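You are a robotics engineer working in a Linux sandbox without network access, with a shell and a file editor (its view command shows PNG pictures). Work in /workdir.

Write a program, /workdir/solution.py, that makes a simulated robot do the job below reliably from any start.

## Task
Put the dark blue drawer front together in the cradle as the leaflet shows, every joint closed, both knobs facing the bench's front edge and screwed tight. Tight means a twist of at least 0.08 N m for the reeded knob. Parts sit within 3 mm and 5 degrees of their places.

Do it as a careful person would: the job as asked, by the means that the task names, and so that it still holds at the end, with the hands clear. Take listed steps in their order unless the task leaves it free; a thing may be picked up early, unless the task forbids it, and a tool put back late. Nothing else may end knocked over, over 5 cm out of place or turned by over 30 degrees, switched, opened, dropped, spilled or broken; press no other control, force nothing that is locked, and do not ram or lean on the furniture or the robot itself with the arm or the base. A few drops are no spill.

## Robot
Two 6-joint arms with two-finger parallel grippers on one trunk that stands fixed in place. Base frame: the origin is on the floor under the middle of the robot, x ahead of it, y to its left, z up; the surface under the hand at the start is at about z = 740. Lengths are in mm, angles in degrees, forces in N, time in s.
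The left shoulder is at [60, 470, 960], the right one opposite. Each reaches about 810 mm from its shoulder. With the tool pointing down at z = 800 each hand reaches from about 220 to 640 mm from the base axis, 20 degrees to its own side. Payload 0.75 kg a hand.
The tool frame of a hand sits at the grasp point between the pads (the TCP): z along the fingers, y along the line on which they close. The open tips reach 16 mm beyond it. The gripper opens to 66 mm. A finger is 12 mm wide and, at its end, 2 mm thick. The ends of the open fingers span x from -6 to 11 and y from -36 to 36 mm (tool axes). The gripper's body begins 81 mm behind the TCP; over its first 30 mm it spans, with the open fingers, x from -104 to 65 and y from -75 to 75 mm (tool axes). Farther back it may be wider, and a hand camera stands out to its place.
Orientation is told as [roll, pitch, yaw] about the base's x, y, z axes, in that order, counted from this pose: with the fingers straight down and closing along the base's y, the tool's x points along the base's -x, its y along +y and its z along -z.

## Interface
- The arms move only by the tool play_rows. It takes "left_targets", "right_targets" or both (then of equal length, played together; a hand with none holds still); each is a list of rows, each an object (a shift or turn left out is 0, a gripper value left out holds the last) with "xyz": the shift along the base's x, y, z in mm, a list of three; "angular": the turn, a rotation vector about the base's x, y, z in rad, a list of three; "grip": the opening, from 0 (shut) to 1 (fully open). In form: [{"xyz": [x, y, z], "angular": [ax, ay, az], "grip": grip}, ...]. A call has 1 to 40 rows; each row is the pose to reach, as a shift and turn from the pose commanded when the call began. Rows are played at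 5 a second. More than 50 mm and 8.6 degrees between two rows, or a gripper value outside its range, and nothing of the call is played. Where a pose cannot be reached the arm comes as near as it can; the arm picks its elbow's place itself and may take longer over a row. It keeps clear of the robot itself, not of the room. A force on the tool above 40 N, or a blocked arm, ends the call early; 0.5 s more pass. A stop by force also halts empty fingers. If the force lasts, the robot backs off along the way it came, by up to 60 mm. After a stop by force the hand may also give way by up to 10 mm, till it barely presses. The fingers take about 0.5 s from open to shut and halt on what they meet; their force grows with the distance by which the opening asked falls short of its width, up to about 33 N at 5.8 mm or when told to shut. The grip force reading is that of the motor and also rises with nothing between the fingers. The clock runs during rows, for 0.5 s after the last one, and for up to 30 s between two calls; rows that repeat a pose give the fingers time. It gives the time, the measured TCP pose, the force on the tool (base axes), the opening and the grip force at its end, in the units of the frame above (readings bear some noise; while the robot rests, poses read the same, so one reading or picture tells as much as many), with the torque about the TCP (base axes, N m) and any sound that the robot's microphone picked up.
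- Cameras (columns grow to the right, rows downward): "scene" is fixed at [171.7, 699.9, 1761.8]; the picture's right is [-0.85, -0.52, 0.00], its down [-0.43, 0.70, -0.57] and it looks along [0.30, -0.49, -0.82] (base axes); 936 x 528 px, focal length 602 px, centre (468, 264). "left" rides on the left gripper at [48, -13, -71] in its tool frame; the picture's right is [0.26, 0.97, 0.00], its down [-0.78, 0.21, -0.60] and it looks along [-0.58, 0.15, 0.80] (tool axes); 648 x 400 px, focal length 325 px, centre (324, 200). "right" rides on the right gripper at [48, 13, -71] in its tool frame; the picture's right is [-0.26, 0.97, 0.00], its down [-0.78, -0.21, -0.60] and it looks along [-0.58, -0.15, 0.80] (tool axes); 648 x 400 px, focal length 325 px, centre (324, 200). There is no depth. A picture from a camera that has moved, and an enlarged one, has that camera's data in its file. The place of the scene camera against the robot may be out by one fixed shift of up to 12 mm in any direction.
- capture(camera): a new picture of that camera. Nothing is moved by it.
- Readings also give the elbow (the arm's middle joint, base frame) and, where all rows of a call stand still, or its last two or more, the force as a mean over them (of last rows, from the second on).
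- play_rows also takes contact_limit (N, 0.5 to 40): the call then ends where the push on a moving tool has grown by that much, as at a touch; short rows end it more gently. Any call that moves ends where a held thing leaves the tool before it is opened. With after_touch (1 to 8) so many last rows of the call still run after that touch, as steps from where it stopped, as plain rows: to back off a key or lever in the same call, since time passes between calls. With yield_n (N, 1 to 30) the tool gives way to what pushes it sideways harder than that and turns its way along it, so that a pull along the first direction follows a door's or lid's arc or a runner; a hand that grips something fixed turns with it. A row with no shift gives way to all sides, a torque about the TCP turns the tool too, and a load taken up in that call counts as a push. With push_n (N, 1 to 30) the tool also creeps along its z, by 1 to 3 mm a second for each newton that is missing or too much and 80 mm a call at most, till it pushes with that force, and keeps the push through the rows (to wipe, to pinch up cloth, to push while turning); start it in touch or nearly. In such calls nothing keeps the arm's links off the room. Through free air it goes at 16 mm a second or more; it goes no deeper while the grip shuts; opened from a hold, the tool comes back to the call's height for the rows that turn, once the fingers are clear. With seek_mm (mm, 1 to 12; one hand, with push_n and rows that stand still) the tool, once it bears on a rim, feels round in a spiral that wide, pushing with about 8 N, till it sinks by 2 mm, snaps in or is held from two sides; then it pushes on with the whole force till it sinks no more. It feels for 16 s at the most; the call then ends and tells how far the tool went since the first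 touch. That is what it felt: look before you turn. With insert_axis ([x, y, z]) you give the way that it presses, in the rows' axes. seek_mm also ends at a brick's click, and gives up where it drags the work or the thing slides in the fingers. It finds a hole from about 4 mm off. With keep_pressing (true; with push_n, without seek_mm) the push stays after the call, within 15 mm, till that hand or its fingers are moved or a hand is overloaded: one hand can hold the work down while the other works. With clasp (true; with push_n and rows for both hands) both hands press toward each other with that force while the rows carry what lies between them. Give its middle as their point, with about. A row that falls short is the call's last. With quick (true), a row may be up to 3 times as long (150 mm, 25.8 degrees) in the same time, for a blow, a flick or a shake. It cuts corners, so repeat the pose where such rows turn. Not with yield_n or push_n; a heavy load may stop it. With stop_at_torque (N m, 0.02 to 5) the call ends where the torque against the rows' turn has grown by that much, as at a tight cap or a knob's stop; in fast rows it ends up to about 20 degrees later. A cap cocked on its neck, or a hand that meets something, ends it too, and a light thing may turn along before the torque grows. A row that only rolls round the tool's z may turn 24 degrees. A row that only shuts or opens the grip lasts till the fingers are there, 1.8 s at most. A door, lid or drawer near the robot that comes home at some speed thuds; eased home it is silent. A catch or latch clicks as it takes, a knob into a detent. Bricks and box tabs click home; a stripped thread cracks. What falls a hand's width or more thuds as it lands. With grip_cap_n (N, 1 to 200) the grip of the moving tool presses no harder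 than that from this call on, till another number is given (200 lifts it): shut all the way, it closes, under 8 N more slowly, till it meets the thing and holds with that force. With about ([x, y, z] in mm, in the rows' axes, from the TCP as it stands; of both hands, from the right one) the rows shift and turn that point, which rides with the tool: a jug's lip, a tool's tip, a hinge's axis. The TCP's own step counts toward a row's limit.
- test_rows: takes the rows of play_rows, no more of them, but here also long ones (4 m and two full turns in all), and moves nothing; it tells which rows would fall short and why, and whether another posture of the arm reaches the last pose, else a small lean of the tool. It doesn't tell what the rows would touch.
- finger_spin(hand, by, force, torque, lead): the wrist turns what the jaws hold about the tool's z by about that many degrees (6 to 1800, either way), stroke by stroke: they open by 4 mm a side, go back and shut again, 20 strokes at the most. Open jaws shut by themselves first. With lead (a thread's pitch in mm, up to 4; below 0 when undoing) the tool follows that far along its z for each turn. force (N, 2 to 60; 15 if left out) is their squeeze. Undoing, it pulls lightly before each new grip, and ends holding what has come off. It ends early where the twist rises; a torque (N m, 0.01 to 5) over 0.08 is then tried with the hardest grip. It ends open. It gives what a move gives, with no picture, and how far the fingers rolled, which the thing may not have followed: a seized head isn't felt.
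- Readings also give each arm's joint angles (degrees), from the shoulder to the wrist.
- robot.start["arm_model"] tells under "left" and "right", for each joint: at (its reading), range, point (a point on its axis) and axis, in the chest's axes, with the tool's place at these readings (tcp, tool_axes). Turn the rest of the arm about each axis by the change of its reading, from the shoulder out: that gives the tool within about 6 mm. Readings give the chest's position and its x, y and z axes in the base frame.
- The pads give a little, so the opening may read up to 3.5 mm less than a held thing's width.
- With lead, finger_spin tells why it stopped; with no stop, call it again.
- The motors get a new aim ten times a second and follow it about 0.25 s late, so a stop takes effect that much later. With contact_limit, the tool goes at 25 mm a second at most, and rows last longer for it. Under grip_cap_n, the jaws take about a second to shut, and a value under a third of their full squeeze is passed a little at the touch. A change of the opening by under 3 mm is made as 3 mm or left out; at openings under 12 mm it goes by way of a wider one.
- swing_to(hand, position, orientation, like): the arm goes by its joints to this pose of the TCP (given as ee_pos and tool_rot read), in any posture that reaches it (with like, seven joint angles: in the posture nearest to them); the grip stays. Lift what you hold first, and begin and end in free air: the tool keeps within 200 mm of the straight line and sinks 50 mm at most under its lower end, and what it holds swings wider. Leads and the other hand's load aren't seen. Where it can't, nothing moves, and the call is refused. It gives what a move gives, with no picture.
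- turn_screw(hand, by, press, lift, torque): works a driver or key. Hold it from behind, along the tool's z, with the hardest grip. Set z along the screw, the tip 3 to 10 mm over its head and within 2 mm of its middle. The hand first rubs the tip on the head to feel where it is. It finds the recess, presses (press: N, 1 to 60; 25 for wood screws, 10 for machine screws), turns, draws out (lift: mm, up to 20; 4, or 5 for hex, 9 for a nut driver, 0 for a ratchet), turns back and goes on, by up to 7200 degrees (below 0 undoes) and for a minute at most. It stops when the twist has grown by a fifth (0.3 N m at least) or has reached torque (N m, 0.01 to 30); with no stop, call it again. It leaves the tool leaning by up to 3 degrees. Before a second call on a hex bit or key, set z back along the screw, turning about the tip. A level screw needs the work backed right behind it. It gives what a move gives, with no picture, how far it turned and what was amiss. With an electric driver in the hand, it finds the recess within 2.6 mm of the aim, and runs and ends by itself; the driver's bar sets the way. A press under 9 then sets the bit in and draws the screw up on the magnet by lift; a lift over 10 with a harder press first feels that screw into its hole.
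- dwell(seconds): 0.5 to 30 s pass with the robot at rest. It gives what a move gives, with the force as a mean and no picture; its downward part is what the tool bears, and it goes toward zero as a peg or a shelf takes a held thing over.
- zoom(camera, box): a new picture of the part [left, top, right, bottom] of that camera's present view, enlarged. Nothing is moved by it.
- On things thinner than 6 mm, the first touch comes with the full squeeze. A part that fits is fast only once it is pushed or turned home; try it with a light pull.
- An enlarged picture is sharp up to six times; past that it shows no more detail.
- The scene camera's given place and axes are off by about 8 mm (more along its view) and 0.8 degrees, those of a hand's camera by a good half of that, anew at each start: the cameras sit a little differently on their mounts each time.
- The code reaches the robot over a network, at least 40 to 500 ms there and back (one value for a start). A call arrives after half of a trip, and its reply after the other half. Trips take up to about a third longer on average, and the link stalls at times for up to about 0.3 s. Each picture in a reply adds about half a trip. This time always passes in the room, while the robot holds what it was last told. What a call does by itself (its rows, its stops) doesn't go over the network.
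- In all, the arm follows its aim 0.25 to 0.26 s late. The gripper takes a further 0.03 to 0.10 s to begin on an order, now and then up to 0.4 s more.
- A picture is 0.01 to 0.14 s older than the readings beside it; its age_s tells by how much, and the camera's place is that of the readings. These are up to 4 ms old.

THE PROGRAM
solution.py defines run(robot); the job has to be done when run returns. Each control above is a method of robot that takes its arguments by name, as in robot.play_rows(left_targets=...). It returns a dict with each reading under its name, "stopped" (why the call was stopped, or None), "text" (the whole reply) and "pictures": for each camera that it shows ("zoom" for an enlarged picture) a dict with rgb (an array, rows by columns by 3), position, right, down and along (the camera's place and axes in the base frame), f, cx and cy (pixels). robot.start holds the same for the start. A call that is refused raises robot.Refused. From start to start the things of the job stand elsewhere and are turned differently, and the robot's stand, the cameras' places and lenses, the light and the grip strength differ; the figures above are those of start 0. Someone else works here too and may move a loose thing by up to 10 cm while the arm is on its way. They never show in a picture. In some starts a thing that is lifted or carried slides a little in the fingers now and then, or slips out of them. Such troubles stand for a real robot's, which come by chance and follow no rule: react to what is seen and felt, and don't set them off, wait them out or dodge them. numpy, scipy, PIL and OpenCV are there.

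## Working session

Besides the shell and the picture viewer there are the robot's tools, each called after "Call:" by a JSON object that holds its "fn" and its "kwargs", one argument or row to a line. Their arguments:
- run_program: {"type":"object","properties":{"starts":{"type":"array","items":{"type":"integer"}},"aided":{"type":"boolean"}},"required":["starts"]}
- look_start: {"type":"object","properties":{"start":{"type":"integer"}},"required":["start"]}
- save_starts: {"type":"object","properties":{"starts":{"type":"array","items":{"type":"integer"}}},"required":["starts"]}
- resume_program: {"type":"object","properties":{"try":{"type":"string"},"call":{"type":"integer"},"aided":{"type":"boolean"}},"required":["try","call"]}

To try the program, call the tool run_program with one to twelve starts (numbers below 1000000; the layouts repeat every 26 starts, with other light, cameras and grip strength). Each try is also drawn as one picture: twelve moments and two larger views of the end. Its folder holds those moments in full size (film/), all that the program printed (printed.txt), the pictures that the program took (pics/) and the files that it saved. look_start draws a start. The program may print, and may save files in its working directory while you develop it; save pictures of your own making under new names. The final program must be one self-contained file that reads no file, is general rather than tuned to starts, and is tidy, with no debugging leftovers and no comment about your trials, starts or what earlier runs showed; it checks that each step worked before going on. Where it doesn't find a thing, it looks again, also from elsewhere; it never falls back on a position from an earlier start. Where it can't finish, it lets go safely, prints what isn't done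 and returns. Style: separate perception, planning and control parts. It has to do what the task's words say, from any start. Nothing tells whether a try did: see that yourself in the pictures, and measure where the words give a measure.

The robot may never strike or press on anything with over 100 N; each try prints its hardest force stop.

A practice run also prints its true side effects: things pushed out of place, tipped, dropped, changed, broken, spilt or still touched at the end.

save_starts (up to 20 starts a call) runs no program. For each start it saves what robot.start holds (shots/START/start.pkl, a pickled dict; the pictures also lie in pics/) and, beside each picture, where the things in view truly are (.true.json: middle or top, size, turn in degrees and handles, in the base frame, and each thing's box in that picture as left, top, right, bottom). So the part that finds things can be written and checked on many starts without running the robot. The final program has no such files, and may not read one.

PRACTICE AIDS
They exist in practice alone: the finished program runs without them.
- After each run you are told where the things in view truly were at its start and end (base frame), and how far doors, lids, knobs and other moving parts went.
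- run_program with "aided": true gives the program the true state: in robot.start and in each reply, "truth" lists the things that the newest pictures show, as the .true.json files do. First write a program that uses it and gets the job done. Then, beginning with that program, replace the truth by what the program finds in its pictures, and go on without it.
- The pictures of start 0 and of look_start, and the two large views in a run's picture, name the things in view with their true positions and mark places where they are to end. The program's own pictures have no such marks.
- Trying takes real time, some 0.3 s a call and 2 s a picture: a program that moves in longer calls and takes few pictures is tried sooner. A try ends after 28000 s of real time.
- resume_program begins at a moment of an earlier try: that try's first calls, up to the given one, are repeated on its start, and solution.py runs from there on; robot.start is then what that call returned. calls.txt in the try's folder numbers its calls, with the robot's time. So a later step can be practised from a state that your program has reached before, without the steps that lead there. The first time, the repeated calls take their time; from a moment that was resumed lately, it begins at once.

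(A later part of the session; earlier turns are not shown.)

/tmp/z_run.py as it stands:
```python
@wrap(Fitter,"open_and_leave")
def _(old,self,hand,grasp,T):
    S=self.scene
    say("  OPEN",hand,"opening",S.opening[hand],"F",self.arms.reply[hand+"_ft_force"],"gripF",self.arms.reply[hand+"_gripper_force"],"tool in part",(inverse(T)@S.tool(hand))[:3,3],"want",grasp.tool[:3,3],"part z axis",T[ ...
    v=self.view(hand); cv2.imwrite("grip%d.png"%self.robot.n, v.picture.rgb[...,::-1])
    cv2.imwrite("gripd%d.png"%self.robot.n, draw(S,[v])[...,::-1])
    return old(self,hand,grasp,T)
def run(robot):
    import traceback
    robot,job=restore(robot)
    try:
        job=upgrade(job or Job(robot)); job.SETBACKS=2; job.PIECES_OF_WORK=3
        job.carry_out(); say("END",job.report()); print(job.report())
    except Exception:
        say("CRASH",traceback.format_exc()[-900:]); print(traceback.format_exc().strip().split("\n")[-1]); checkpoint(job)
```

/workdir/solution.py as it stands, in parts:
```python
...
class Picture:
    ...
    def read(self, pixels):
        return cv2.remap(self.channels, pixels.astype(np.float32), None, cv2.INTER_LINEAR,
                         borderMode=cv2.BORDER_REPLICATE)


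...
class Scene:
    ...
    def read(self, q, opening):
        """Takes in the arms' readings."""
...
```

```bash
cd /workdir && diff -r dev_036 dev | grep -v '^Only' | head -300
```

```text
diff -r dev_036/c_edges.py dev/c_edges.py
150a151,154
>     def contrast(self):
>         """How much brighter the picture is outside the edges than inside, on average."""
>         return np.diff(self.picture.read(self.pixels[:, None] + [[-3], [3]] * self.normal[:, None])[..., 0]).mean()
> 
diff -r dev_036/f_scene.py dev/f_scene.py
21c21
<     SCENE_CAMERA = spread(0.8, (10, 10, 16))
---
>     SCENE_CAMERA, HAND_CAMERA = spread(0.8, (10, 10, 16)), spread(0.4, (2.8, 2.8, 4.5))
31c31
<             self.belief.put(hand + " camera", nominal_mount(hand), spread(0.4, (2.8, 2.8, 4.5)))
---
>             self.belief.put(hand + " camera", nominal_mount(hand), self.HAND_CAMERA)
203,205c203,210
<     def place_camera(self, hand, view):
<         """Finds where a hand's camera truly sits, from the fingers that it sees."""
<         fingers = [frame for frame, shape in view.bodies
---
>     def place_camera(self, hand, views):
>         """Finds where a hand's camera truly sits, from the fingers that it sees; False if they don't fit well.
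> 
>         A fit may take the rim of a finger's hollow for its outline, so that with the starkest outline counts.
>         """
>         name, results = hand + " camera", []
>         views = [view for view in views if view.camera.name == name]
>         fingers = [frame for view in views for frame, shape in view.bodies
207,213c212,222
<         name = hand + " camera"
<         for scale in (1.0, 0.3):
<             self.belief.put(name, self.belief.values[name], scale * spread(0.4, (2.8, 2.8, 4.5)))
<             fit = Fit(self.belief, [view], fingers, 12).run()
<             fit.accept()
<         self.belief.loosen(name, spread(0.1, 0.3))
<         return min(fit.support(finger)[0] for finger in fingers) > 0.5
---
>         for aside, ahead in itertools.product((0, 6 * EX, -6 * EX, 6 * EY, -6 * EY), (0, 10 * EZ, -10 * EZ)):
>             self.belief.values[name] = nominal_mount(hand) @ pose(None, aside + ahead)
>             for scale in (1.0, 0.3):
>                 self.belief.put(name, self.belief.values[name], scale * self.HAND_CAMERA)
>                 fit = Fit(self.belief, views, fingers, 12).run()
>                 fit.accept()
>             self.belief.loosen(name, spread(0.1, 0.3))
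>             results.append((sum(edges.contrast() for edges in fit.edges), fit.total(), self.belief.state()))
>         _, (found, expected), state = max(results, key=lambda result: result[0])
>         self.belief.restore(state)
>         return found > 0.75 * expected
diff -r dev_036/g_plan.py dev/g_plan.py
277a278,281
>     def discredit(self):
>         """Notes that the grasp has missed, so that others are tried first."""
>         (self.squared or self).cost += 1
> 
341c345
< KNOB_GRIP = 28.5
---
> KNOB_GRIP, LEAN_BACK = 28.5, 16.0
607,609c611,613
< def rail_hold(space, rail, hand, y, avoid=()):
<     """How a hand can take hold of the top rail of the front, near a given y."""
<     planner = Planner(space, rail, None, avoid)
---
> def rail_hold(space, rail, cradle, hand, y, avoid=()):
>     """How a hand can take hold of the rail in the top slot, near a given y and with reach left to lean it back."""
>     planner, leant = Planner(space, rail.thing, None, avoid), shifted(rail.nominal(cradle), (LEAN_BACK + 2) * EX)
612c616,617
<         option.cost += abs(option.at.tool[1, 3] - y) / 150
---
>         reaches = option.at.reaching(leant @ option.grasp.tool, STRETCH)
>         option.cost += abs(option.at.tool[1, 3] - y) / 150 + 2 * (not reaches)
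629c634,635
<         holder = rail_hold(space, rail, other(turner.arm.hand), turner.at.tool[1, 3] + 30, turner.sweep + [turner.arm])
---
>         holder = rail_hold(space, rail, cradle, other(turner.arm.hand), turner.at.tool[1, 3] + 30,
>                            turner.sweep + [turner.arm])
diff -r dev_036/i_hands.py dev/i_hands.py
26c26
<         self.leaflet = self.bare = self.steadying = None
---
>         self.leaflet, self.bare, self.steadying, self.settled = None, None, None, True
195a196,198
>             placed = scene.things or all([scene.place_camera(hand, views) for hand in SIDE])
>             if not placed and attempt < 2:
>                 continue
diff -r dev_036/j_skills.py dev/j_skills.py
13c13
<     STEADYING_PUSH, LEANING_PUSH, LEAN_BACK = 12.0, 1.0, 16.0
---
>     STEADYING_PUSH, LEANING_PUSH = 12.0, 1.0
40a41
>                 grasp.discredit()
364c365
<         self.steadying = hand
---
>         self.steadying, self.settled = hand, False
385c386
<             self.press(hand, shifted(home @ grasp.tool, self.LEAN_BACK * EX), self.LEANING_PUSH * EX, stride=3)
---
>             self.press(hand, shifted(home @ grasp.tool, LEAN_BACK * EX), self.LEANING_PUSH * EX, stride=3)
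386a388
>             self.settled = True
394c396,397
<         holder = cheapest(rail_hold(self.space(), rail.thing, hand, self.room.middle) for hand in SIDE)
---
>         cradle = self.scene.pose(self.scene.cradle)
>         holder = cheapest(rail_hold(self.space(), rail, cradle, hand, self.room.middle) for hand in SIDE)
406c409
<         turner, holder = screwing(self.space(), slot, rail.thing, scene.pose(scene.cradle))
---
>         turner, holder = screwing(self.space(), slot, rail, scene.pose(scene.cradle))
diff -r dev_036/k_job.py dev/k_job.py
19,20d18
<         for hand in SIDE:
<             self.scene.place_camera(hand, self.scene.view(hand, robot.start["pictures"][hand]))
123a122
>         crooked = astray or lean > 2 or not self.settled
127c126
<         elif (astray or lean > 2) and not self.next_slots() and self.straightenings < self.CORRECTIONS:
---
>         elif crooked and not self.next_slots() and self.straightenings < self.CORRECTIONS:
diff -r dev_036/y_debug.py dev/y_debug.py
96a97,100
> @wrap(Scene, "place_camera")
> def _(old, self, hand, views):
>     r = old(self, hand, views); D = inverse(nominal_mount(hand)) @ self.belief.values[hand + " camera"]
>     say("MOUNT", hand, r, D[:3, 3], rotation_vector(D[:3, :3]) / DEG); return r
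181c185
<     for k,v in dict(failures=0,reseatings=0,straightenings=0,stale=False).items(): job.__dict__.setdefault(k,v)
---
>     for k,v in dict(failures=0,reseatings=0,straightenings=0,settled=True,stale=False).items(): job.__dict__.setdefault(k,v)
```

```bash
cd /workdir && cat dev/z_run.py && ./b.sh dev/[a-z]_*.py && python3 -c "import ast;ast.parse(open('solution.py').read())" && wc -l solution.py && cat dev/k_job.py
```

```text
def run(robot):
    import traceback
    robot,job=restore(robot)
    try:
        job=upgrade(job or Job(robot)); job.SETBACKS=7; job.PIECES_OF_WORK=36
        job.carry_out(); say("END",job.report()); print(job.report())
    except Exception:
        say("CRASH",traceback.format_exc()[-900:]); print(traceback.format_exc().strip().split("\n")[-1]); checkpoint(job)
3537 solution.py


# ======================================================================================
# Control: the job
# ======================================================================================


class Job(Fitter):
    """Follows the leaflet's steps."""

    PIECES_OF_WORK, SETBACKS, CORRECTIONS = 70, 16, 3

    def __init__(self, robot):
        super().__init__(robot)
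        self.steps = assembly()
        self.slots, self.top = [slot for step in self.steps[1:] for slot in step], self.steps[-2][0]
        self.failures = self.reseatings = self.straightenings = 0
        self.stale, self.faults, self.moved = False, [], set()

    def take_stock(self):
        """Finds every thing's place, and which way round it lies."""
        if self.stale or self.scene.missing():
            self.stale = False
            self.survey()
        self.identify()

    def strike_out(self):
        """Opens the slots again whose parts are gone from them."""
        self.steps[0][0].thing = self.scene.cradle
        for slot in self.slots:
            if slot.thing not in self.scene.things:
                slot.thing, slot.fast = None, False

    def move_aside(self, thing, slot=None):
        """Lays a held part down where it can be taken for a slot, or else where it is out of the way."""
        space, cradle = self.space(), self.scene.pose(self.scene.cradle)
        if not slot:
            space = built(space, [slot for slot in self.slots if slot.kind is not KNOB], cradle)
        option = Planner(space, thing, slot).resting_place(thing.holder, self.grasp_of(thing), self.is_bare)
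        if not option:
            raise Setback(f"there is no room to lay the {thing.family} down")
        self.moved.add(thing)
        self.lay_down(thing, option)

    def clear_away(self, things):
        """Moves the first of some loose parts that can be taken out of the way; False if none can."""
        for thing in things:
            option = Planner(self.space(), thing).best_pick()
            if option:
                self.pick(thing, option)
                self.move_aside(thing)
                return True
        return False

    def fill(self, slots):
        """Fills one of some slots, unless a part first has to be moved away that they would shut in."""
        scene, space, kind = self.scene, self.space(), slots[0].kind
        trapped = [thing for thing in scene.loose()
                   if thing not in self.moved and shut_in(space, thing, slots, scene.pose(scene.cradle))]
        parts = [thing for thing in trapped if thing.kind is kind][:1]
        stuck = [thing for thing in trapped if thing not in parts]
        if self.clear_away(stuck):
            return
        parts = parts or [thing for thing in scene.loose() if thing.kind is kind]
        options = [Option(option.cost, option.arm, option.grasp, slot=slot, thing=thing)
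                   for slot, thing in itertools.product(slots, parts)
                   if (option := Planner(space, thing, slot).best_pick())]
        choice = cheapest(options)
        if stuck or not choice:
            if self.clear_away(part for thing in stuck or parts for part in obstacles(space, thing)):
                return
        if not choice:
            self.room.widen()
            raise Setback(f"no part for the {slots[0].title} can be taken")
        self.pick(choice.thing, choice)
        self.deliver(choice.thing, sorted(slots, key=lambda slot: slot is not choice.slot))

    def deliver(self, thing, slots):
        """Puts a held part into one of some slots, if need be by the other hand, or else lays it down."""
        slots = [slot for slot in slots if slot.kind is thing.kind and not slot.thing]
        for _ in range(2):
            planners = [Planner(self.space(), thing, slot) for slot in slots]
            for planner in planners:
                put = planner.put(thing.holder, self.grasp_of(thing), STRETCH)
                if put:
                    return self.insert(planner.slot, thing, put)
            meetings = (planner.handover(self.arm(thing.holder), self.grasp_of(thing)) for planner in planners)
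            meeting = next(filter(None, meetings), None)
            if not meeting:
                break
            self.pass_on(thing, meeting)
        self.move_aside(thing, *slots[:1])

    def next_slots(self):
        """The slots of the first step that aren't done."""
        return next(filter(None, ([slot for slot in step if not slot.fast] for step in self.steps[1:])), [])

    def inspect(self):
        """Looks at the front from both ends; returns the slots that gape, those out of place, and its lean in mm."""
        scene, slots = self.scene, [slot for slot in self.slots if slot.thing]
        cradle = scene.pose(scene.cradle)
        for hand, s in SIDE.items():
            points = apply(cradle, list(itertools.product([-12], (-60 * s, -180 * s), (35, 120, 200))))
            goal = self.viewpoint(hand, points, facing=unit((-1, -1.2 * s, 0.7)), nearest=220)
            self.travel(goal, FULL_OPENING) if goal else self.park(hand)
        for slot in slots:
            scene.belief.loosen(slot.thing.name, spread(0.4, 0.6))
        scene.sway()
        self.expect([self.view(hand) for hand in SIDE], self.top.thing)
        cradle, gaping, astray = scene.pose(scene.cradle), [], []
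        for slot in slots:
            distance, angle = gap(scene.pose(slot.thing), slot.nominal(cradle))
            if slot.kind is RAIL and self.offsets(slot, slot.thing)[0].max() > 2.2:
                gaping.append(slot)
            if distance > (3 if slot.kind is RAIL else 4) or angle > 5 * DEG:
                astray.append(slot)
        return gaping, astray, abs(apply(inverse(cradle), scene.pose(self.top.thing)[:3, 3])[0])

    def check_front(self):
        """Inspects the front, and corrects what can be corrected; it is then inspected again."""
        gaping, astray, lean = self.inspect()
        crooked = astray or lean > 2 or not self.settled
        if gaping and self.reseatings < self.CORRECTIONS:
            self.reseatings += 1
            self.top.fast = False
        elif crooked and not self.next_slots() and self.straightenings < self.CORRECTIONS:
            self.straightenings += 1
            self.straighten(self.top)
        else:
            self.faults = gaping + astray

    def advance(self):
        """Does the next piece of work; returns whether there is none left."""
        self.strike_out()
        for hand in SIDE:
            if self.scene.held(hand):
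                self.deliver(self.scene.held(hand), self.next_slots() if self.failures < 3 else [])
                return False
        slots = self.next_slots()
        slack = next((slot for slot in slots if slot.thing), None)
        if self.stale or self.scene.missing() or self.scene.identify():
            self.take_stock()
        elif self.faults is None and self.top.fast:
            self.check_front()
        elif slack and slack.kind is KNOB:
            self.faults = None
            self.tighten(slack, self.top)
        elif slack:
            self.reseat(slack)
        elif slots:
            self.fill(slots)
        else:
            return True
        return False

    def recover(self, trouble):
        """Forgets what has turned out to be wrong; after two failures in a row, all is looked over again."""
        print(f"Setback: {trouble}")
        self.failures += 1
        self.stale = self.failures > 1
        for hand in filter(self.scene.held, SIDE):
            self.grip(hand, 0)
            if not self.grips(hand):
                self.scene.remove(self.scene.held(hand))
        if isinstance(trouble, Lost) and trouble.thing in self.scene.loose():
            self.scene.remove(trouble.thing)
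        self.sync()

    def attempt(self, work):
        """Does some work and returns its result, or None after a setback."""
        try:
            return work()
        except (Setback, self.robot.Refused, np.linalg.LinAlgError) as trouble:
            self.recover(trouble)
            return None

    def carry_out(self):
        setbacks = 0
        for _ in range(self.PIECES_OF_WORK):
            finished = self.attempt(self.advance)
            if finished is None:
                setbacks += 1
            else:
                self.failures = 0
            if finished or setbacks == self.SETBACKS:
                break
        for thing in filter(None, map(self.scene.held, SIDE)):
            self.attempt(lambda: self.move_aside(thing))
        for hand in 2 * list(SIDE):
            self.attempt(lambda: self.park(hand))

    def report(self):
        undone = [slot.title for slot in self.slots if not slot.fast or slot in (self.faults or [])]
        if undone:
            return "Not done: " + ", ".join(undone)
        return "The drawer front is done." if self.faults is not None else "Not done: the last check"


def run(robot):
    job = Job(robot)
    job.carry_out()
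    print(job.report())
```

Call:
{"fn": "run_program", "kwargs": {
  "starts": [235,258,259,261,263,265,266,268,270,272,275,277],
  "aided": false
}}

```text
start 235: the program ran to its end; ended at 1098 s after 730 calls; force stops 0; side effects: none; picture: runs/039_start235/film.png
truly, at the start (base frame, mm): frame rail middle [387.0, 77.0, 762.0], turned -87.0 degrees; frame rail middle [307.0, 30.0, 750.0], turned -91.0 degrees; frame stile middle [332.0, 392.0, 750.0], turned 1.0 degrees; frame muntin middle [438.0, 382.0, 750.0], turned 31.0 degrees; frame stile middle [566.0, 349.0, 750.0], turned 29.0 degrees; infill panel middle [494.0, 74.0, 762.0], turned -173.0 degrees; infill panel middle [588.0, -144.0, 758.0], turned 125.0 degrees; reeded knob middle [377.0, 525.0, 754.0], turned 35.0 degrees; reeded knob middle [424.0, -332.0, 754.0], turned 141.0 degrees
truly, at the end (base frame, mm): frame rail middle [471.0, 91.0, 774.0], turned -90.0 degrees; frame rail middle [472.0, 91.0, 920.0], turned -90.0 degrees; frame stile middle [472.0, -67.0, 847.0], turned 90.0 degrees; frame muntin middle [472.0, 91.0, 847.0], turned -90.0 degrees; frame stile middle [472.0, 248.0, 847.0], turned -90.0 degrees; infill panel middle [465.0, 170.0, 846.0], turned -90.0 degrees; infill panel middle [465.0, 12.0, 846.0], turned -90.0 degrees; reeded knob middle [453.0, 170.0, 846.0], turned 90.0 degrees; reeded knob middle [453.0, 12.0, 846.0], turned 90.0 degrees
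The drawer front is done.

start 258: the program ran to its end; ended at 1104 s after 646 calls; force stops 0; side effects: none; picture: runs/039_start258/film.png
truly, at the start (base frame, mm): frame rail middle [394.0, 118.0, 762.0], turned -85.0 degrees; frame rail middle [320.0, 106.0, 750.0], turned -89.0 degrees; frame stile middle [315.0, 426.0, 750.0], turned 1.0 degrees; frame muntin middle [403.0, 399.0, 750.0], turned 0.0 degrees; frame stile middle [475.0, 386.0, 750.0], turned -3.0 degrees; infill panel middle [419.0, -188.0, 764.0], turned 70.0 degrees; infill panel middle [606.0, -174.0, 758.0], turned -35.0 degrees; reeded knob middle [478.0, 506.0, 754.0], turned 159.0 degrees; reeded knob middle [411.0, -347.0, 754.0], turned 102.0 degrees
truly, at the end (base frame, mm): frame rail middle [471.0, 91.0, 774.0], turned -90.0 degrees; frame rail middle [472.0, 92.0, 920.0], turned -90.0 degrees; frame stile middle [472.0, 249.0, 847.0], turned -90.0 degrees; frame muntin middle [472.0, 91.0, 847.0], turned -90.0 degrees; frame stile middle [472.0, -66.0, 847.0], turned 90.0 degrees; infill panel middle [465.0, 13.0, 846.0], turned 90.0 degrees; infill panel middle [465.0, 169.0, 846.0], turned -90.0 degrees; reeded knob middle [453.0, 169.0, 846.0], turned -90.0 degrees; reeded knob middle [453.0, 13.0, 846.0], turned 90.0 degrees
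The drawer front is done.

start 259: the program ran to its end; ended at 1272 s after 858 calls; force stops 1, the hardest at 40 N; side effects: none; picture: runs/039_start259/film.png
truly, at the start (base frame, mm): frame rail middle [460.0, 58.0, 762.0], turned 94.0 degrees; frame rail middle [375.0, 105.0, 750.0], turned -88.0 degrees; frame stile middle [373.0, 394.0, 750.0], turned -1.0 degrees; frame muntin middle [484.0, 393.0, 750.0], turned 16.0 degrees; frame stile middle [641.0, 321.0, 750.0], turned 21.0 degrees; infill panel middle [415.0, -213.0, 764.0], turned -90.0 degrees; infill panel middle [664.0, -210.0, 757.0], turned 48.0 degrees; reeded knob middle [503.0, 503.0, 754.0], turned -25.0 degrees; reeded knob middle [375.0, -323.0, 754.0], turned -97.0 degrees
truly, at the end (base frame, mm): frame rail middle [521.0, 91.0, 774.0], turned 90.0 degrees; frame rail middle [522.0, 91.0, 920.0], turned -90.0 degrees; frame stile middle [522.0, 249.0, 847.0], turned -90.0 degrees; frame muntin middle [522.0, 91.0, 847.0], turned -90.0 degrees; frame stile middle [522.0, -66.0, 847.0], turned 90.0 degrees; infill panel middle [515.0, 13.0, 846.0], turned 90.0 degrees; infill panel middle [515.0, 171.0, 846.0], turned 90.0 degrees; reeded knob middle [503.0, 171.0, 846.0], turned 90.0 degrees; reeded knob middle [503.0, 13.0, 846.0], turned -90.0 degrees
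Setback: the arm was stopped: stopped in row 4 (left hand): the force on the tool passed its limit at 40 N (the readings are from after the stop); the commanded pose is now the measured one
The drawer front is done.

start 261: the program ran to its end; ended at 1053 s after 664 calls; force stops 0; side effects: none; picture: runs/039_start261/film.png
truly, at the start (base frame, mm): frame rail middle [387.0, 77.0, 762.0], turned -87.0 degrees; frame rail middle [307.0, 30.0, 750.0], turned -91.0 degrees; frame stile middle [332.0, 392.0, 750.0], turned 1.0 degrees; frame muntin middle [438.0, 382.0, 750.0], turned 31.0 degrees; frame stile middle [566.0, 350.0, 750.0], turned 29.0 degrees; infill panel middle [494.0, 74.0, 762.0], turned -173.0 degrees; infill panel middle [588.0, -144.0, 758.0], turned 125.0 degrees; reeded knob middle [377.0, 525.0, 754.0], turned 35.0 degrees; reeded knob middle [424.0, -332.0, 754.0], turned 141.0 degrees
truly, at the end (base frame, mm): frame rail middle [471.0, 91.0, 774.0], turned -90.0 degrees; frame rail middle [472.0, 92.0, 920.0], turned -90.0 degrees; frame stile middle [472.0, -66.0, 847.0], turned 90.0 degrees; frame muntin middle [472.0, 91.0, 847.0], turned -90.0 degrees; frame stile middle [472.0, 249.0, 847.0], turned -90.0 degrees; infill panel middle [465.0, 170.0, 846.0], turned -90.0 degrees; infill panel middle [466.0, 13.0, 846.0], turned -90.0 degrees; reeded knob middle [453.0, 170.0, 846.0], turned 90.0 degrees; reeded knob middle [453.0, 13.0, 846.0], turned -92.0 degrees
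The drawer front is done.

start 263: the program ran to its end; ended at 992 s after 714 calls; force stops 0; side effects: none; picture: runs/039_start263/film.png
truly, at the start (base frame, mm): frame rail middle [417.0, 59.0, 762.0], turned -89.0 degrees; frame rail middle [340.0, 62.0, 750.0], turned -96.0 degrees; frame stile middle [311.0, 400.0, 750.0], turned -5.0 degrees; frame muntin middle [395.0, 405.0, 750.0], turned -2.0 degrees; frame stile middle [507.0, 419.0, 750.0], turned -24.0 degrees; infill panel middle [365.0, -213.0, 764.0], turned -90.0 degrees; infill panel middle [581.0, -137.0, 758.0], turned -123.0 degrees; reeded knob middle [509.0, 564.0, 754.0], turned -40.0 degrees; reeded knob middle [431.0, -416.0, 754.0], turned 140.0 degrees
truly, at the end (base frame, mm): frame rail middle [471.0, 91.0, 774.0], turned -90.0 degrees; frame rail middle [472.0, 92.0, 920.0], turned -90.0 degrees; frame stile middle [472.0, -66.0, 847.0], turned 90.0 degrees; frame muntin middle [472.0, 91.0, 847.0], turned -90.0 degrees; frame stile middle [472.0, 249.0, 847.0], turned -90.0 degrees; infill panel middle [465.0, 12.0, 846.0], turned -90.0 degrees; infill panel middle [465.0, 171.0, 846.0], turned -90.0 degrees; reeded knob middle [453.0, 171.0, 846.0], turned -90.0 degrees; reeded knob middle [453.0, 12.0, 846.0], turned 90.0 degrees
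The drawer front is done.

start 265: the program ran to its end; ended at 1193 s after 770 calls; force stops 0; side effects: none; picture: runs/039_start265/film.png
truly, at the start (base frame, mm): frame rail middle [387.0, 127.0, 762.0], turned -90.0 degrees; frame rail middle [327.0, 61.0, 750.0], turned -90.0 degrees; frame stile middle [330.0, 422.0, 750.0], turned 10.0 degrees; frame muntin middle [447.0, 431.0, 750.0], turned 1.0 degrees; frame stile middle [562.0, 423.0, 750.0], turned -2.0 degrees; infill panel middle [565.0, 64.0, 757.0], turned 128.0 degrees; infill panel middle [542.0, -154.0, 763.0], turned -147.0 degrees; reeded knob middle [371.0, 553.0, 754.0], turned 70.0 degrees; reeded knob middle [579.0, -325.0, 754.0], turned 107.0 degrees; leaflet middle [779.0, 445.0, 873.0], turned -77.0 degrees
truly, at the end (base frame, mm): frame rail middle [472.0, 91.0, 774.0], turned -90.0 degrees; frame rail middle [472.0, 92.0, 920.0], turned -90.0 degrees; frame stile middle [472.0, 249.0, 847.0], turned -90.0 degrees; frame muntin middle [472.0, 91.0, 847.0], turned -90.0 degrees; frame stile middle [472.0, -66.0, 847.0], turned 90.0 degrees; infill panel middle [466.0, 170.0, 846.0], turned -90.0 degrees; infill panel middle [466.0, 13.0, 846.0], turned -90.0 degrees; reeded knob middle [453.0, 170.0, 846.0], turned 90.0 degrees; reeded knob middle [453.0, 13.0, 846.0], turned -90.0 degrees
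Setback: the panel isn't where it should be
Setback: the rail isn't where it should be
The drawer front is done.

start 266: the program ran to its end; ended at 1375 s after 747 calls; force stops 0; side effects: none; picture: runs/039_start266/film.png
truly, at the start (base frame, mm): frame rail middle [417.0, 91.0, 762.0], turned -91.0 degrees; frame rail middle [340.0, 168.0, 750.0], turned -96.0 degrees; frame stile middle [331.0, 477.0, 750.0], turned 8.0 degrees; frame muntin middle [415.0, 498.0, 750.0], turned 10.0 degrees; frame stile middle [548.0, 370.0, 750.0], turned 13.0 degrees; infill panel middle [455.0, -197.0, 764.0], turned -103.0 degrees; infill panel middle [586.0, 33.0, 750.0], turned 100.0 degrees; reeded knob middle [438.0, 632.0, 754.0], turned -72.0 degrees; reeded knob middle [602.0, -216.0, 754.0], turned -175.0 degrees
truly, at the end (base frame, mm): frame rail middle [472.0, 139.0, 774.0], turned -90.0 degrees; frame rail middle [472.0, 139.0, 920.0], turned -90.0 degrees; frame stile middle [472.0, 296.0, 847.0], turned -90.0 degrees; frame muntin middle [472.0, 139.0, 847.0], turned -90.0 degrees; frame stile middle [472.0, -19.0, 847.0], turned 90.0 degrees; infill panel middle [465.0, 59.0, 846.0], turned 90.0 degrees; infill panel middle [465.0, 218.0, 846.0], turned -90.0 degrees; reeded knob middle [453.0, 218.0, 846.0], turned -90.0 degrees; reeded knob middle [453.0, 59.0, 846.0], turned -90.0 degrees
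The drawer front is done.

start 268: the program ran to its end; ended at 1177 s after 686 calls; force stops 0; side effects: none; picture: runs/039_start268/film.png
truly, at the start (base frame, mm): frame rail middle [388.0, -31.0, 762.0], turned -93.0 degrees; frame rail middle [325.0, -77.0, 750.0], turned -88.0 degrees; frame stile middle [330.0, 246.0, 750.0], turned -6.0 degrees; frame muntin middle [457.0, 278.0, 750.0], turned -8.0 degrees; frame stile middle [587.0, 265.0, 750.0], turned 14.0 degrees; infill panel middle [365.0, -363.0, 764.0], turned -90.0 degrees; infill panel middle [570.0, -53.0, 757.0], turned -121.0 degrees; reeded knob middle [319.0, 354.0, 754.0], turned -75.0 degrees; reeded knob middle [445.0, -565.0, 754.0], turned -58.0 degrees
truly, at the end (base frame, mm): frame rail middle [471.0, -59.0, 774.0], turned -90.0 degrees; frame rail middle [471.0, -59.0, 920.0], turned -90.0 degrees; frame stile middle [471.0, -216.0, 847.0], turned 90.0 degrees; frame muntin middle [471.0, -59.0, 847.0], turned -90.0 degrees; frame stile middle [472.0, 99.0, 847.0], turned -90.0 degrees; infill panel middle [465.0, -138.0, 846.0], turned -90.0 degrees; infill panel middle [465.0, 20.0, 846.0], turned 90.0 degrees; reeded knob middle [453.0, 20.0, 846.0], turned 90.0 degrees; reeded knob middle [452.0, -138.0, 846.0], turned -90.0 degrees
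The drawer front is done.

start 270: the program ran to its end; ended at 1248 s after 781 calls; force stops 0; side effects: none; picture: runs/039_start270/film.png
truly, at the start (base frame, mm): frame rail middle [398.0, 28.0, 762.0], turned -91.0 degrees; frame rail middle [320.0, 26.0, 750.0], turned -86.0 degrees; frame stile middle [312.0, 314.0, 750.0], turned 5.0 degrees; frame muntin middle [397.0, 296.0, 750.0], turned -10.0 degrees; frame stile middle [521.0, 290.0, 750.0], turned 19.0 degrees; infill panel middle [365.0, -313.0, 764.0], turned -90.0 degrees; infill panel middle [565.0, -81.0, 757.0], turned -49.0 degrees; reeded knob middle [466.0, 447.0, 754.0], turned -78.0 degrees; reeded knob middle [346.0, -447.0, 754.0], turned 9.0 degrees; leaflet middle [722.0, 370.0, 873.0], turned -98.0 degrees
truly, at the end (base frame, mm): frame rail middle [472.0, -11.0, 774.0], turned -90.0 degrees; frame rail middle [472.0, -11.0, 920.0], turned -90.0 degrees; frame stile middle [472.0, -168.0, 847.0], turned 90.0 degrees; frame muntin middle [472.0, -11.0, 847.0], turned 90.0 degrees; frame stile middle [472.0, 147.0, 847.0], turned -90.0 degrees; infill panel middle [466.0, 68.0, 846.0], turned -90.0 degrees; infill panel middle [466.0, -90.0, 846.0], turned -90.0 degrees; reeded knob middle [453.0, 68.0, 846.0], turned -90.0 degrees; reeded knob middle [453.0, -90.0, 846.0], turned 90.0 degrees
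The drawer front is done.

start 272: the program ran to its end; ended at 1133 s after 745 calls; force stops 0; side effects: none; picture: runs/039_start272/film.png
truly, at the start (base frame, mm): frame rail middle [390.0, 29.0, 762.0], turned -91.0 degrees; frame rail middle [317.0, -26.0, 750.0], turned -93.0 degrees; frame stile middle [319.0, 309.0, 750.0], turned -8.0 degrees; frame muntin middle [483.0, 321.0, 750.0], turned -1.0 degrees; frame stile middle [551.0, 324.0, 750.0], turned 4.0 degrees; infill panel middle [530.0, -320.0, 764.0], turned -4.0 degrees; infill panel middle [522.0, -20.0, 760.0], turned -79.0 degrees; reeded knob middle [491.0, 447.0, 754.0], turned 180.0 degrees; reeded knob middle [576.0, -420.0, 754.0], turned -84.0 degrees; leaflet middle [792.0, 220.0, 873.0], turned -85.0 degrees
truly, at the end (base frame, mm): frame rail middle [472.0, -11.0, 774.0], turned -90.0 degrees; frame rail middle [472.0, -11.0, 920.0], turned -90.0 degrees; frame stile middle [472.0, -169.0, 847.0], turned 90.0 degrees; frame muntin middle [472.0, -11.0, 847.0], turned -90.0 degrees; frame stile middle [472.0, 146.0, 847.0], turned -90.0 degrees; infill panel middle [466.0, -90.0, 846.0], turned 90.0 degrees; infill panel middle [466.0, 67.0, 846.0], turned -90.0 degrees; reeded knob middle [453.0, 67.0, 846.0], turned -90.0 degrees; reeded knob middle [453.0, -90.0, 846.0], turned 90.0 degrees
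The drawer front is done.

start 275: the program ran to its end; ended at 398 s after 279 calls; force stops 0; side effects: none; picture: runs/039_start275/film.png
truly, at the start (base frame, mm): frame rail middle [384.0, 45.0, 762.0], turned -91.0 degrees; frame rail middle [327.0, 87.0, 750.0], turned -91.0 degrees; frame stile middle [314.0, 416.0, 750.0], turned 3.0 degrees; frame muntin middle [396.0, 408.0, 750.0], turned -2.0 degrees; frame stile middle [480.0, 432.0, 750.0], turned -9.0 degrees; infill panel middle [612.0, -182.0, 757.0], turned 12.0 degrees; infill panel middle [599.0, 39.0, 750.0], turned -83.0 degrees; reeded knob middle [461.0, 557.0, 754.0], turned 83.0 degrees; reeded knob middle [355.0, -406.0, 754.0], turned 179.0 degrees; leaflet middle [695.0, 477.0, 873.0], turned -108.0 degrees
truly, at the end (base frame, mm): frame rail middle [471.0, 91.0, 774.0], turned -90.0 degrees; frame rail middle [327.0, 87.0, 750.0], turned -91.0 degrees; frame stile middle [471.0, 249.0, 847.0], turned -89.0 degrees; frame muntin middle [471.0, 91.0, 847.0], turned 89.0 degrees; frame stile middle [471.0, -67.0, 847.0], turned 91.0 degrees; infill panel middle [465.0, 11.0, 846.0], turned 90.0 degrees; infill panel middle [599.0, 39.0, 750.0], turned -83.0 degrees; reeded knob middle [461.0, 557.0, 754.0], turned 83.0 degrees; reeded knob middle [355.0, -406.0, 754.0], turned 179.0 degrees; leaflet middle [695.0, 477.0, 873.0], turned -108.0 degrees
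Setback: the panel has moved
Setback: no part for the left panel can be taken
Setback: no part for the left panel can be taken
Setback: no part for the left panel can be taken
Setback: no part for the left panel can be taken
Setback: no part for the left panel can be taken
Setback: no part for the left panel can be taken
Not done: left panel, top rail, left knob, right knob

start 277: the program ran to its end; ended at 1229 s after 714 calls; force stops 0; side effects: none; picture: runs/039_start277/film.png
truly, at the start (base frame, mm): frame rail middle [600.0, 160.0, 762.0], turned 74.0 degrees; frame rail middle [365.0, 112.0, 750.0], turned -95.0 degrees; frame stile middle [320.0, 387.0, 750.0], turned 0.0 degrees; frame muntin middle [393.0, 400.0, 750.0], turned -7.0 degrees; frame stile middle [522.0, 445.0, 750.0], turned 6.0 degrees; infill panel middle [354.0, -201.0, 764.0], turned 10.0 degrees; infill panel middle [592.0, -159.0, 758.0], turned 104.0 degrees; reeded knob middle [439.0, 533.0, 754.0], turned -100.0 degrees; reeded knob middle [403.0, -359.0, 754.0], turned -5.0 degrees
truly, at the end (base frame, mm): frame rail middle [471.0, 89.0, 774.0], turned 90.0 degrees; frame rail middle [472.0, 89.0, 920.0], turned -90.0 degrees; frame stile middle [472.0, -68.0, 847.0], turned 90.0 degrees; frame muntin middle [472.0, 89.0, 847.0], turned 90.0 degrees; frame stile middle [472.0, 247.0, 847.0], turned -90.0 degrees; infill panel middle [465.0, 10.0, 846.0], turned -90.0 degrees; infill panel middle [465.0, 167.0, 846.0], turned 90.0 degrees; reeded knob middle [453.0, 167.0, 846.0], turned -90.0 degrees; reeded knob middle [453.0, 10.0, 846.0], turned 90.0 degrees
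Setback: the knob isn't where it should be
The drawer front is done.
```

```bash
cd /workdir && ls runs/039_start275 | head -50; grep -nE 'SETBACK|PICK|PASS|INSERT|INSPECT|TIGHT|LAY|MOUNT|END|!' runs/039_start275/log.txt | cut -c1-220; echo; tail -60 runs/039_start275/log.txt | cut -c1-240
```

```text
calls.txt
film
film.png
log.txt
look0013.jpg
look0013.pkl
look0015.jpg
look0015.pkl
look0018.jpg
look0018.pkl
look0020.jpg
look0020.pkl
look0024.jpg
look0024.pkl
look0026.jpg
look0026.pkl
look0030.jpg
look0030.pkl
look0036.jpg
look0036.pkl
look0042.jpg
look0042.pkl
look0046.jpg
look0046.pkl
look0049.jpg
look0049.pkl
look0057.jpg
look0057.pkl
look0062.jpg
look0062.pkl
look0065.jpg
look0065.pkl
look0067.jpg
look0067.pkl
look0073.jpg
look0073.pkl
look0075.jpg
look0075.pkl
look0079.jpg
look0079.pkl
look0082.jpg
look0082.pkl
look0086.jpg
look0086.pkl
look0088.jpg
look0088.pkl
look0091.jpg
look0091.pkl
look0094.jpg
look0094.pkl
1:[11 11] MOUNT left True [-0.1 -1.1  0.5] [ 0.1 -0.2 -0.6]
2:[11 11] MOUNT right True [-0.7  4.5 -0.5] [-0.4 -0.2 -0.4]
7:[16 42] PICK rail 43 left w20 at[ 0.  4. 12.] z[ 0.  -0.3 -1. ] x[ 0.  -1.   0.3] cost 0.3 q [ 48.  37.  83.  13.  49. 130.] bottom rail
12:[24 57] INSERT bottom rail left cost 0.1 q [ 38.  40.  73.  16.  55. 120.]
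42:[63 90] PICK upright 27 left w45 at[-7.  0. -8.] z[0.9 0.  0.5] x[-0.5  0.   0.9] cost 0.5 q [-13.  10. 142.  43.  42.  44.] left stile
47:[73 110] INSERT left stile left cost 0.2 q [  44.   15.  127. -110.   42.  139.]
78:[100 137] PICK upright 52 left w45 at[-10.   0.   1.] z[1.  0.  0.3] x[ 0.3  0.  -1. ] cost 2.0 q [  -2.   29.  101.   18.   54. -112.] right stile
83:[108 154] PASS upright 52 w20 at[ 0.  2. 36.] z[ 0.   0.3 -0.9] x[ 0.  -0.9 -0.3] cost 1.3 [382.9 104.1 925.8]
89:[122 181] INSERT right stile right cost 0.0 q [ 39.  38.  58.  17.  72. -55.]
119:[151 206] PICK upright 20 left w45 at[-8.  0.  6.] z[ 1.   0.  -0.3] x[-0.3  0.  -1. ] cost 0.2 q [ 21.  19. 120. -21.  47. -56.] muntin
124:[159 220] INSERT muntin left cost 0.1 q [ 62.  36.  98. -99.  61. 133.]
166:[199 259] PICK panel 46 left w5 at[-23.  -3.  -3.] z[0.8 0.5 0.5] x[ 0.6 -0.5 -0.5] cost 3.0 q [ 34.  53.  61.  28.  31. -26.] right panel
169:[204 274] SETBACK Setback('the panel has moved') ['fill', 'pick', 'close_on']
171:[204 274] PICK panel 13 right w5 at[-23.  -2.   1.] z[ 0.9  0.4 -0.2] x[ 0.5 -0.8  0.3] cost 0.9 q [ 25.  48.  64.   8.  47. -13.] right panel
176:[212 289] INSERT right panel right cost 0.3 q [  62.   26.   95. -115.   40.   17.]
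212:[246 329] SETBACK Setback('no part for the left panel can be taken') ['fill']
214:[246 329] SETBACK Setback('no part for the left panel can be taken') ['fill']
218:[262 360] SETBACK Setback('no part for the left panel can be taken') ['fill']
220:[262 360] SETBACK Setback('no part for the left panel can be taken') ['fill']
224:[277 386] SETBACK Setback('no part for the left panel can be taken') ['fill']
226:[277 386] SETBACK Setback('no part for the left panel can be taken') ['fill']
227:[279 398] END Not done: left panel, top rail, left knob, right knob

[203 273]     look panel 46 d10.4/8.3 3/29 35/44 27/42 44/55   
[204 274] SETBACK Setback('the panel has moved') ['fill', 'pick', 'close_on']
[204 274] checkpoint
[204 274] PICK panel 13 right w5 at[-23.  -2.   1.] z[ 0.9  0.4 -0.2] x[ 0.5 -0.8  0.3] cost 0.9 q [ 25.  48.  64.   8.  47. -13.] right panel
[206 283]     look panel 13 d0.5/0.1 5/5 52/54   
[208 285]     look panel 13 d0.5/0.1 0/0 56/58   
[212 289]     look panel 13 d1.5/0.6 6/12 55/55   
[212 289]   held w5 at[-24.  -2.   0.] z[ 0.9  0.4 -0.2] x[ 0.5 -0.8  0.3] width 3.6
[212 289] INSERT right panel right cost 0.3 q [  62.   26.   95. -115.   40.   17.]
[214 298]     look panel 13 d0.3/0.5 10/24 29/30   
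[216 305]     lift 138.8..139.4 aside 1.3 [ -0.1  -1.  139.1] rot [-0.2 -0.2  0.1] lean -0.2 F [-1. -1.  3.]
[218 305]     look panel 13 d0.6/0.5 133/174 6/28 20/23 24/25 100/106   
[218 305]     lift 138.1..140.0 aside 3.9 [ -0.7  -3.  139. ] rot [-0.8 -0.4  0.2] lean 0.1 F [-1. -1.  3.]
[219 307]     lift 132.0..132.4 aside 0.7 [ -0.4   0.7 132.2] rot [-0.2 -0.   0. ] lean 0.1 F [ -6. -11.   2.]
[221 307]     look panel 13 d0.3/0.1 156/170 107/110   
[221 307]     lift 131.8..132.5 aside 0.7 [ -0.4   1.  132.2] rot [-0.3 -0.2  0. ] lean 0.1 F [ -6. -11.   2.]
[221 307]   STEP right panel 129 [0. 0. 0.]
[222 308]     lift 125.0..125.3 aside 0.8 [  0.3  -0.4 125.2] rot [-0.1 -0.  -0.2] lean 0.1 F [1. 2. 3.]
[222 308]     lift 125.0..125.3 aside 0.8 [  0.3  -0.4 125.2] rot [-0.1 -0.  -0.2] lean 0.1 F [1. 2. 3.]
[224 308]     look panel 13 d0.3/0.1 153/170 107/112   
[224 308]     lift 124.7..125.3 aside 1.3 [  0.7  -0.8 125. ] rot [-0.2  0.1 -0.2] lean 0.1 F [1. 2. 3.]
[226 311]     lift 112.7..113.4 aside 0.8 [  0.6   0.  113. ] rot [ 0.3 -0.1 -0. ] lean 0.1 F [2. 2. 4.]
[228 311]     look panel 13 d0.1/0.1 169/187 92/97   
[228 311]     lift 112.4..112.8 aside 0.7 [  0.6  -0.3 112.6] rot [ 0.2 -0.  -0. ] lean 0.0 F [2. 2. 4.]
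[228 311]   STEP right panel 109 [0. 0. 0.]
[229 312]     lift 104.1..104.4 aside 0.6 [  0.3   0.3 104.3] rot [0.1 0.  0.1] lean 0.0 F [2. 2. 4.]
[229 312]     lift 104.1..104.4 aside 0.6 [  0.3   0.3 104.3] rot [0.1 0.  0.1] lean 0.0 F [2. 2. 4.]
[231 312]     look panel 13 d0.2/0.1 167/181 92/95   
[231 312]     lift 104.0..104.1 aside 0.5 [  0.    0.4 104.1] rot [ 0. -0. -0.] lean -0.1 F [2. 2. 4.]
[231 312]   PUSH right panel 5
[231 312]     lift 104.0..104.1 aside 0.5 [  0.    0.4 104.1] rot [ 0. -0. -0.] lean -0.1 F [2. 2. 4.]
[232 314]     lift 87.5..87.7 aside 1.9 [-1.   1.2 87.6] rot [ 0.1 -0.1  0.3] lean -0.1 F [2. 3. 4.]
[233 316]     lift 71.4..71.8 aside 0.6 [ 0.1  0.3 71.6] rot [0.2 0.2 0.2] lean -0.1 F [ -6. -10.   4.]
[234 317]     lift 56.1..56.2 aside 0.8 [ 0.1  0.8 56.2] rot [-0.1  0.   0.1] lean -0.1 F [ -5. -11.   4.]
[235 318]     lift 40.9..41.2 aside 1.0 [ 0.   1.1 41. ] rot [-0.1 -0.1  0.1] lean -0.1 F [ -5. -11.   4.]
[236 320]     lift 25.4..25.6 aside 0.9 [-0.1  0.9 25.5] rot [-0.1 -0.2  0.1] lean -0.1 F [ -4. -10.   6.]
[237 321]     lift 9.8..10.0 aside 0.5 [-0.6  0.   9.9] rot [-0.  -0.2 -0.1] lean -0.1 F [ -4. -10.   6.]
[238 323]     lift -1.5..-1.0 aside 1.5 [-0.3 -1.  -1.3] rot [ 0.2  0.6 -0.3] lean -0.1 F [ 1.  3. 10.]
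[238 323]     lift -1.5..-1.0 aside 1.5 [-0.3 -1.  -1.3] rot [ 0.2  0.6 -0.3] lean -0.1 F [ 1.  3. 10.]
[240 323]     look panel 13 d0.9/0.4 137/148 54/58   
[240 323]     lift -1.0..-0.7 aside 1.9 [-1.1 -0.3 -0.8] rot [0.1 0.7 0. ] lean -0.5 F [ 1.  3. 10.]
[245 328]     look panel 13 d0.4/0.6 136/150 28/30   
[245 328]     lift -0.2..0.0 aside 0.7 [-0.8 -0.2 -0.1] rot [ 0.  -1.2 -0.3] lean -0.3 F 
[246 329] checkpoint
[246 329] SETBACK Setback('no part for the left panel can be taken') ['fill']
[246 329] checkpoint
[246 329] SETBACK Setback('no part for the left panel can be taken') ['fill']
[246 329] checkpoint
[261 356] survey tied 8 of 8 pa13[468   5 847] mu20[469  85 847] st27[470 242 847] kn36[463 553 741] kn39[ 346 -412  739] ra41[323  83 750] ra43[469  85 774] pa46[596  32 744] st52[468 -73 847] cr56[469  85 740] [] 2s
[262 360] checkpoint
[262 360] SETBACK Setback('no part for the left panel can be taken') ['fill']
[262 360] checkpoint
[262 360] SETBACK Setback('no part for the left panel can be taken') ['fill']
[262 360] checkpoint
[276 382] survey tied 8 of 8 pa13[468   6 847] mu20[469  85 847] st27[470 243 847] kn36[462 554 741] kn39[ 347 -412  739] ra41[324  83 750] ra43[469  85 774] pa46[596  33 743] st52[468 -73 847] cr56[469  85 740] [] 2s
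[277 386] checkpoint
[277 386] SETBACK Setback('no part for the left panel can be taken') ['fill']
[277 386] checkpoint
[277 386] SETBACK Setback('no part for the left panel can be taken') ['fill']
[279 398] END Not done: left panel, top rail, left knob, right knob
```

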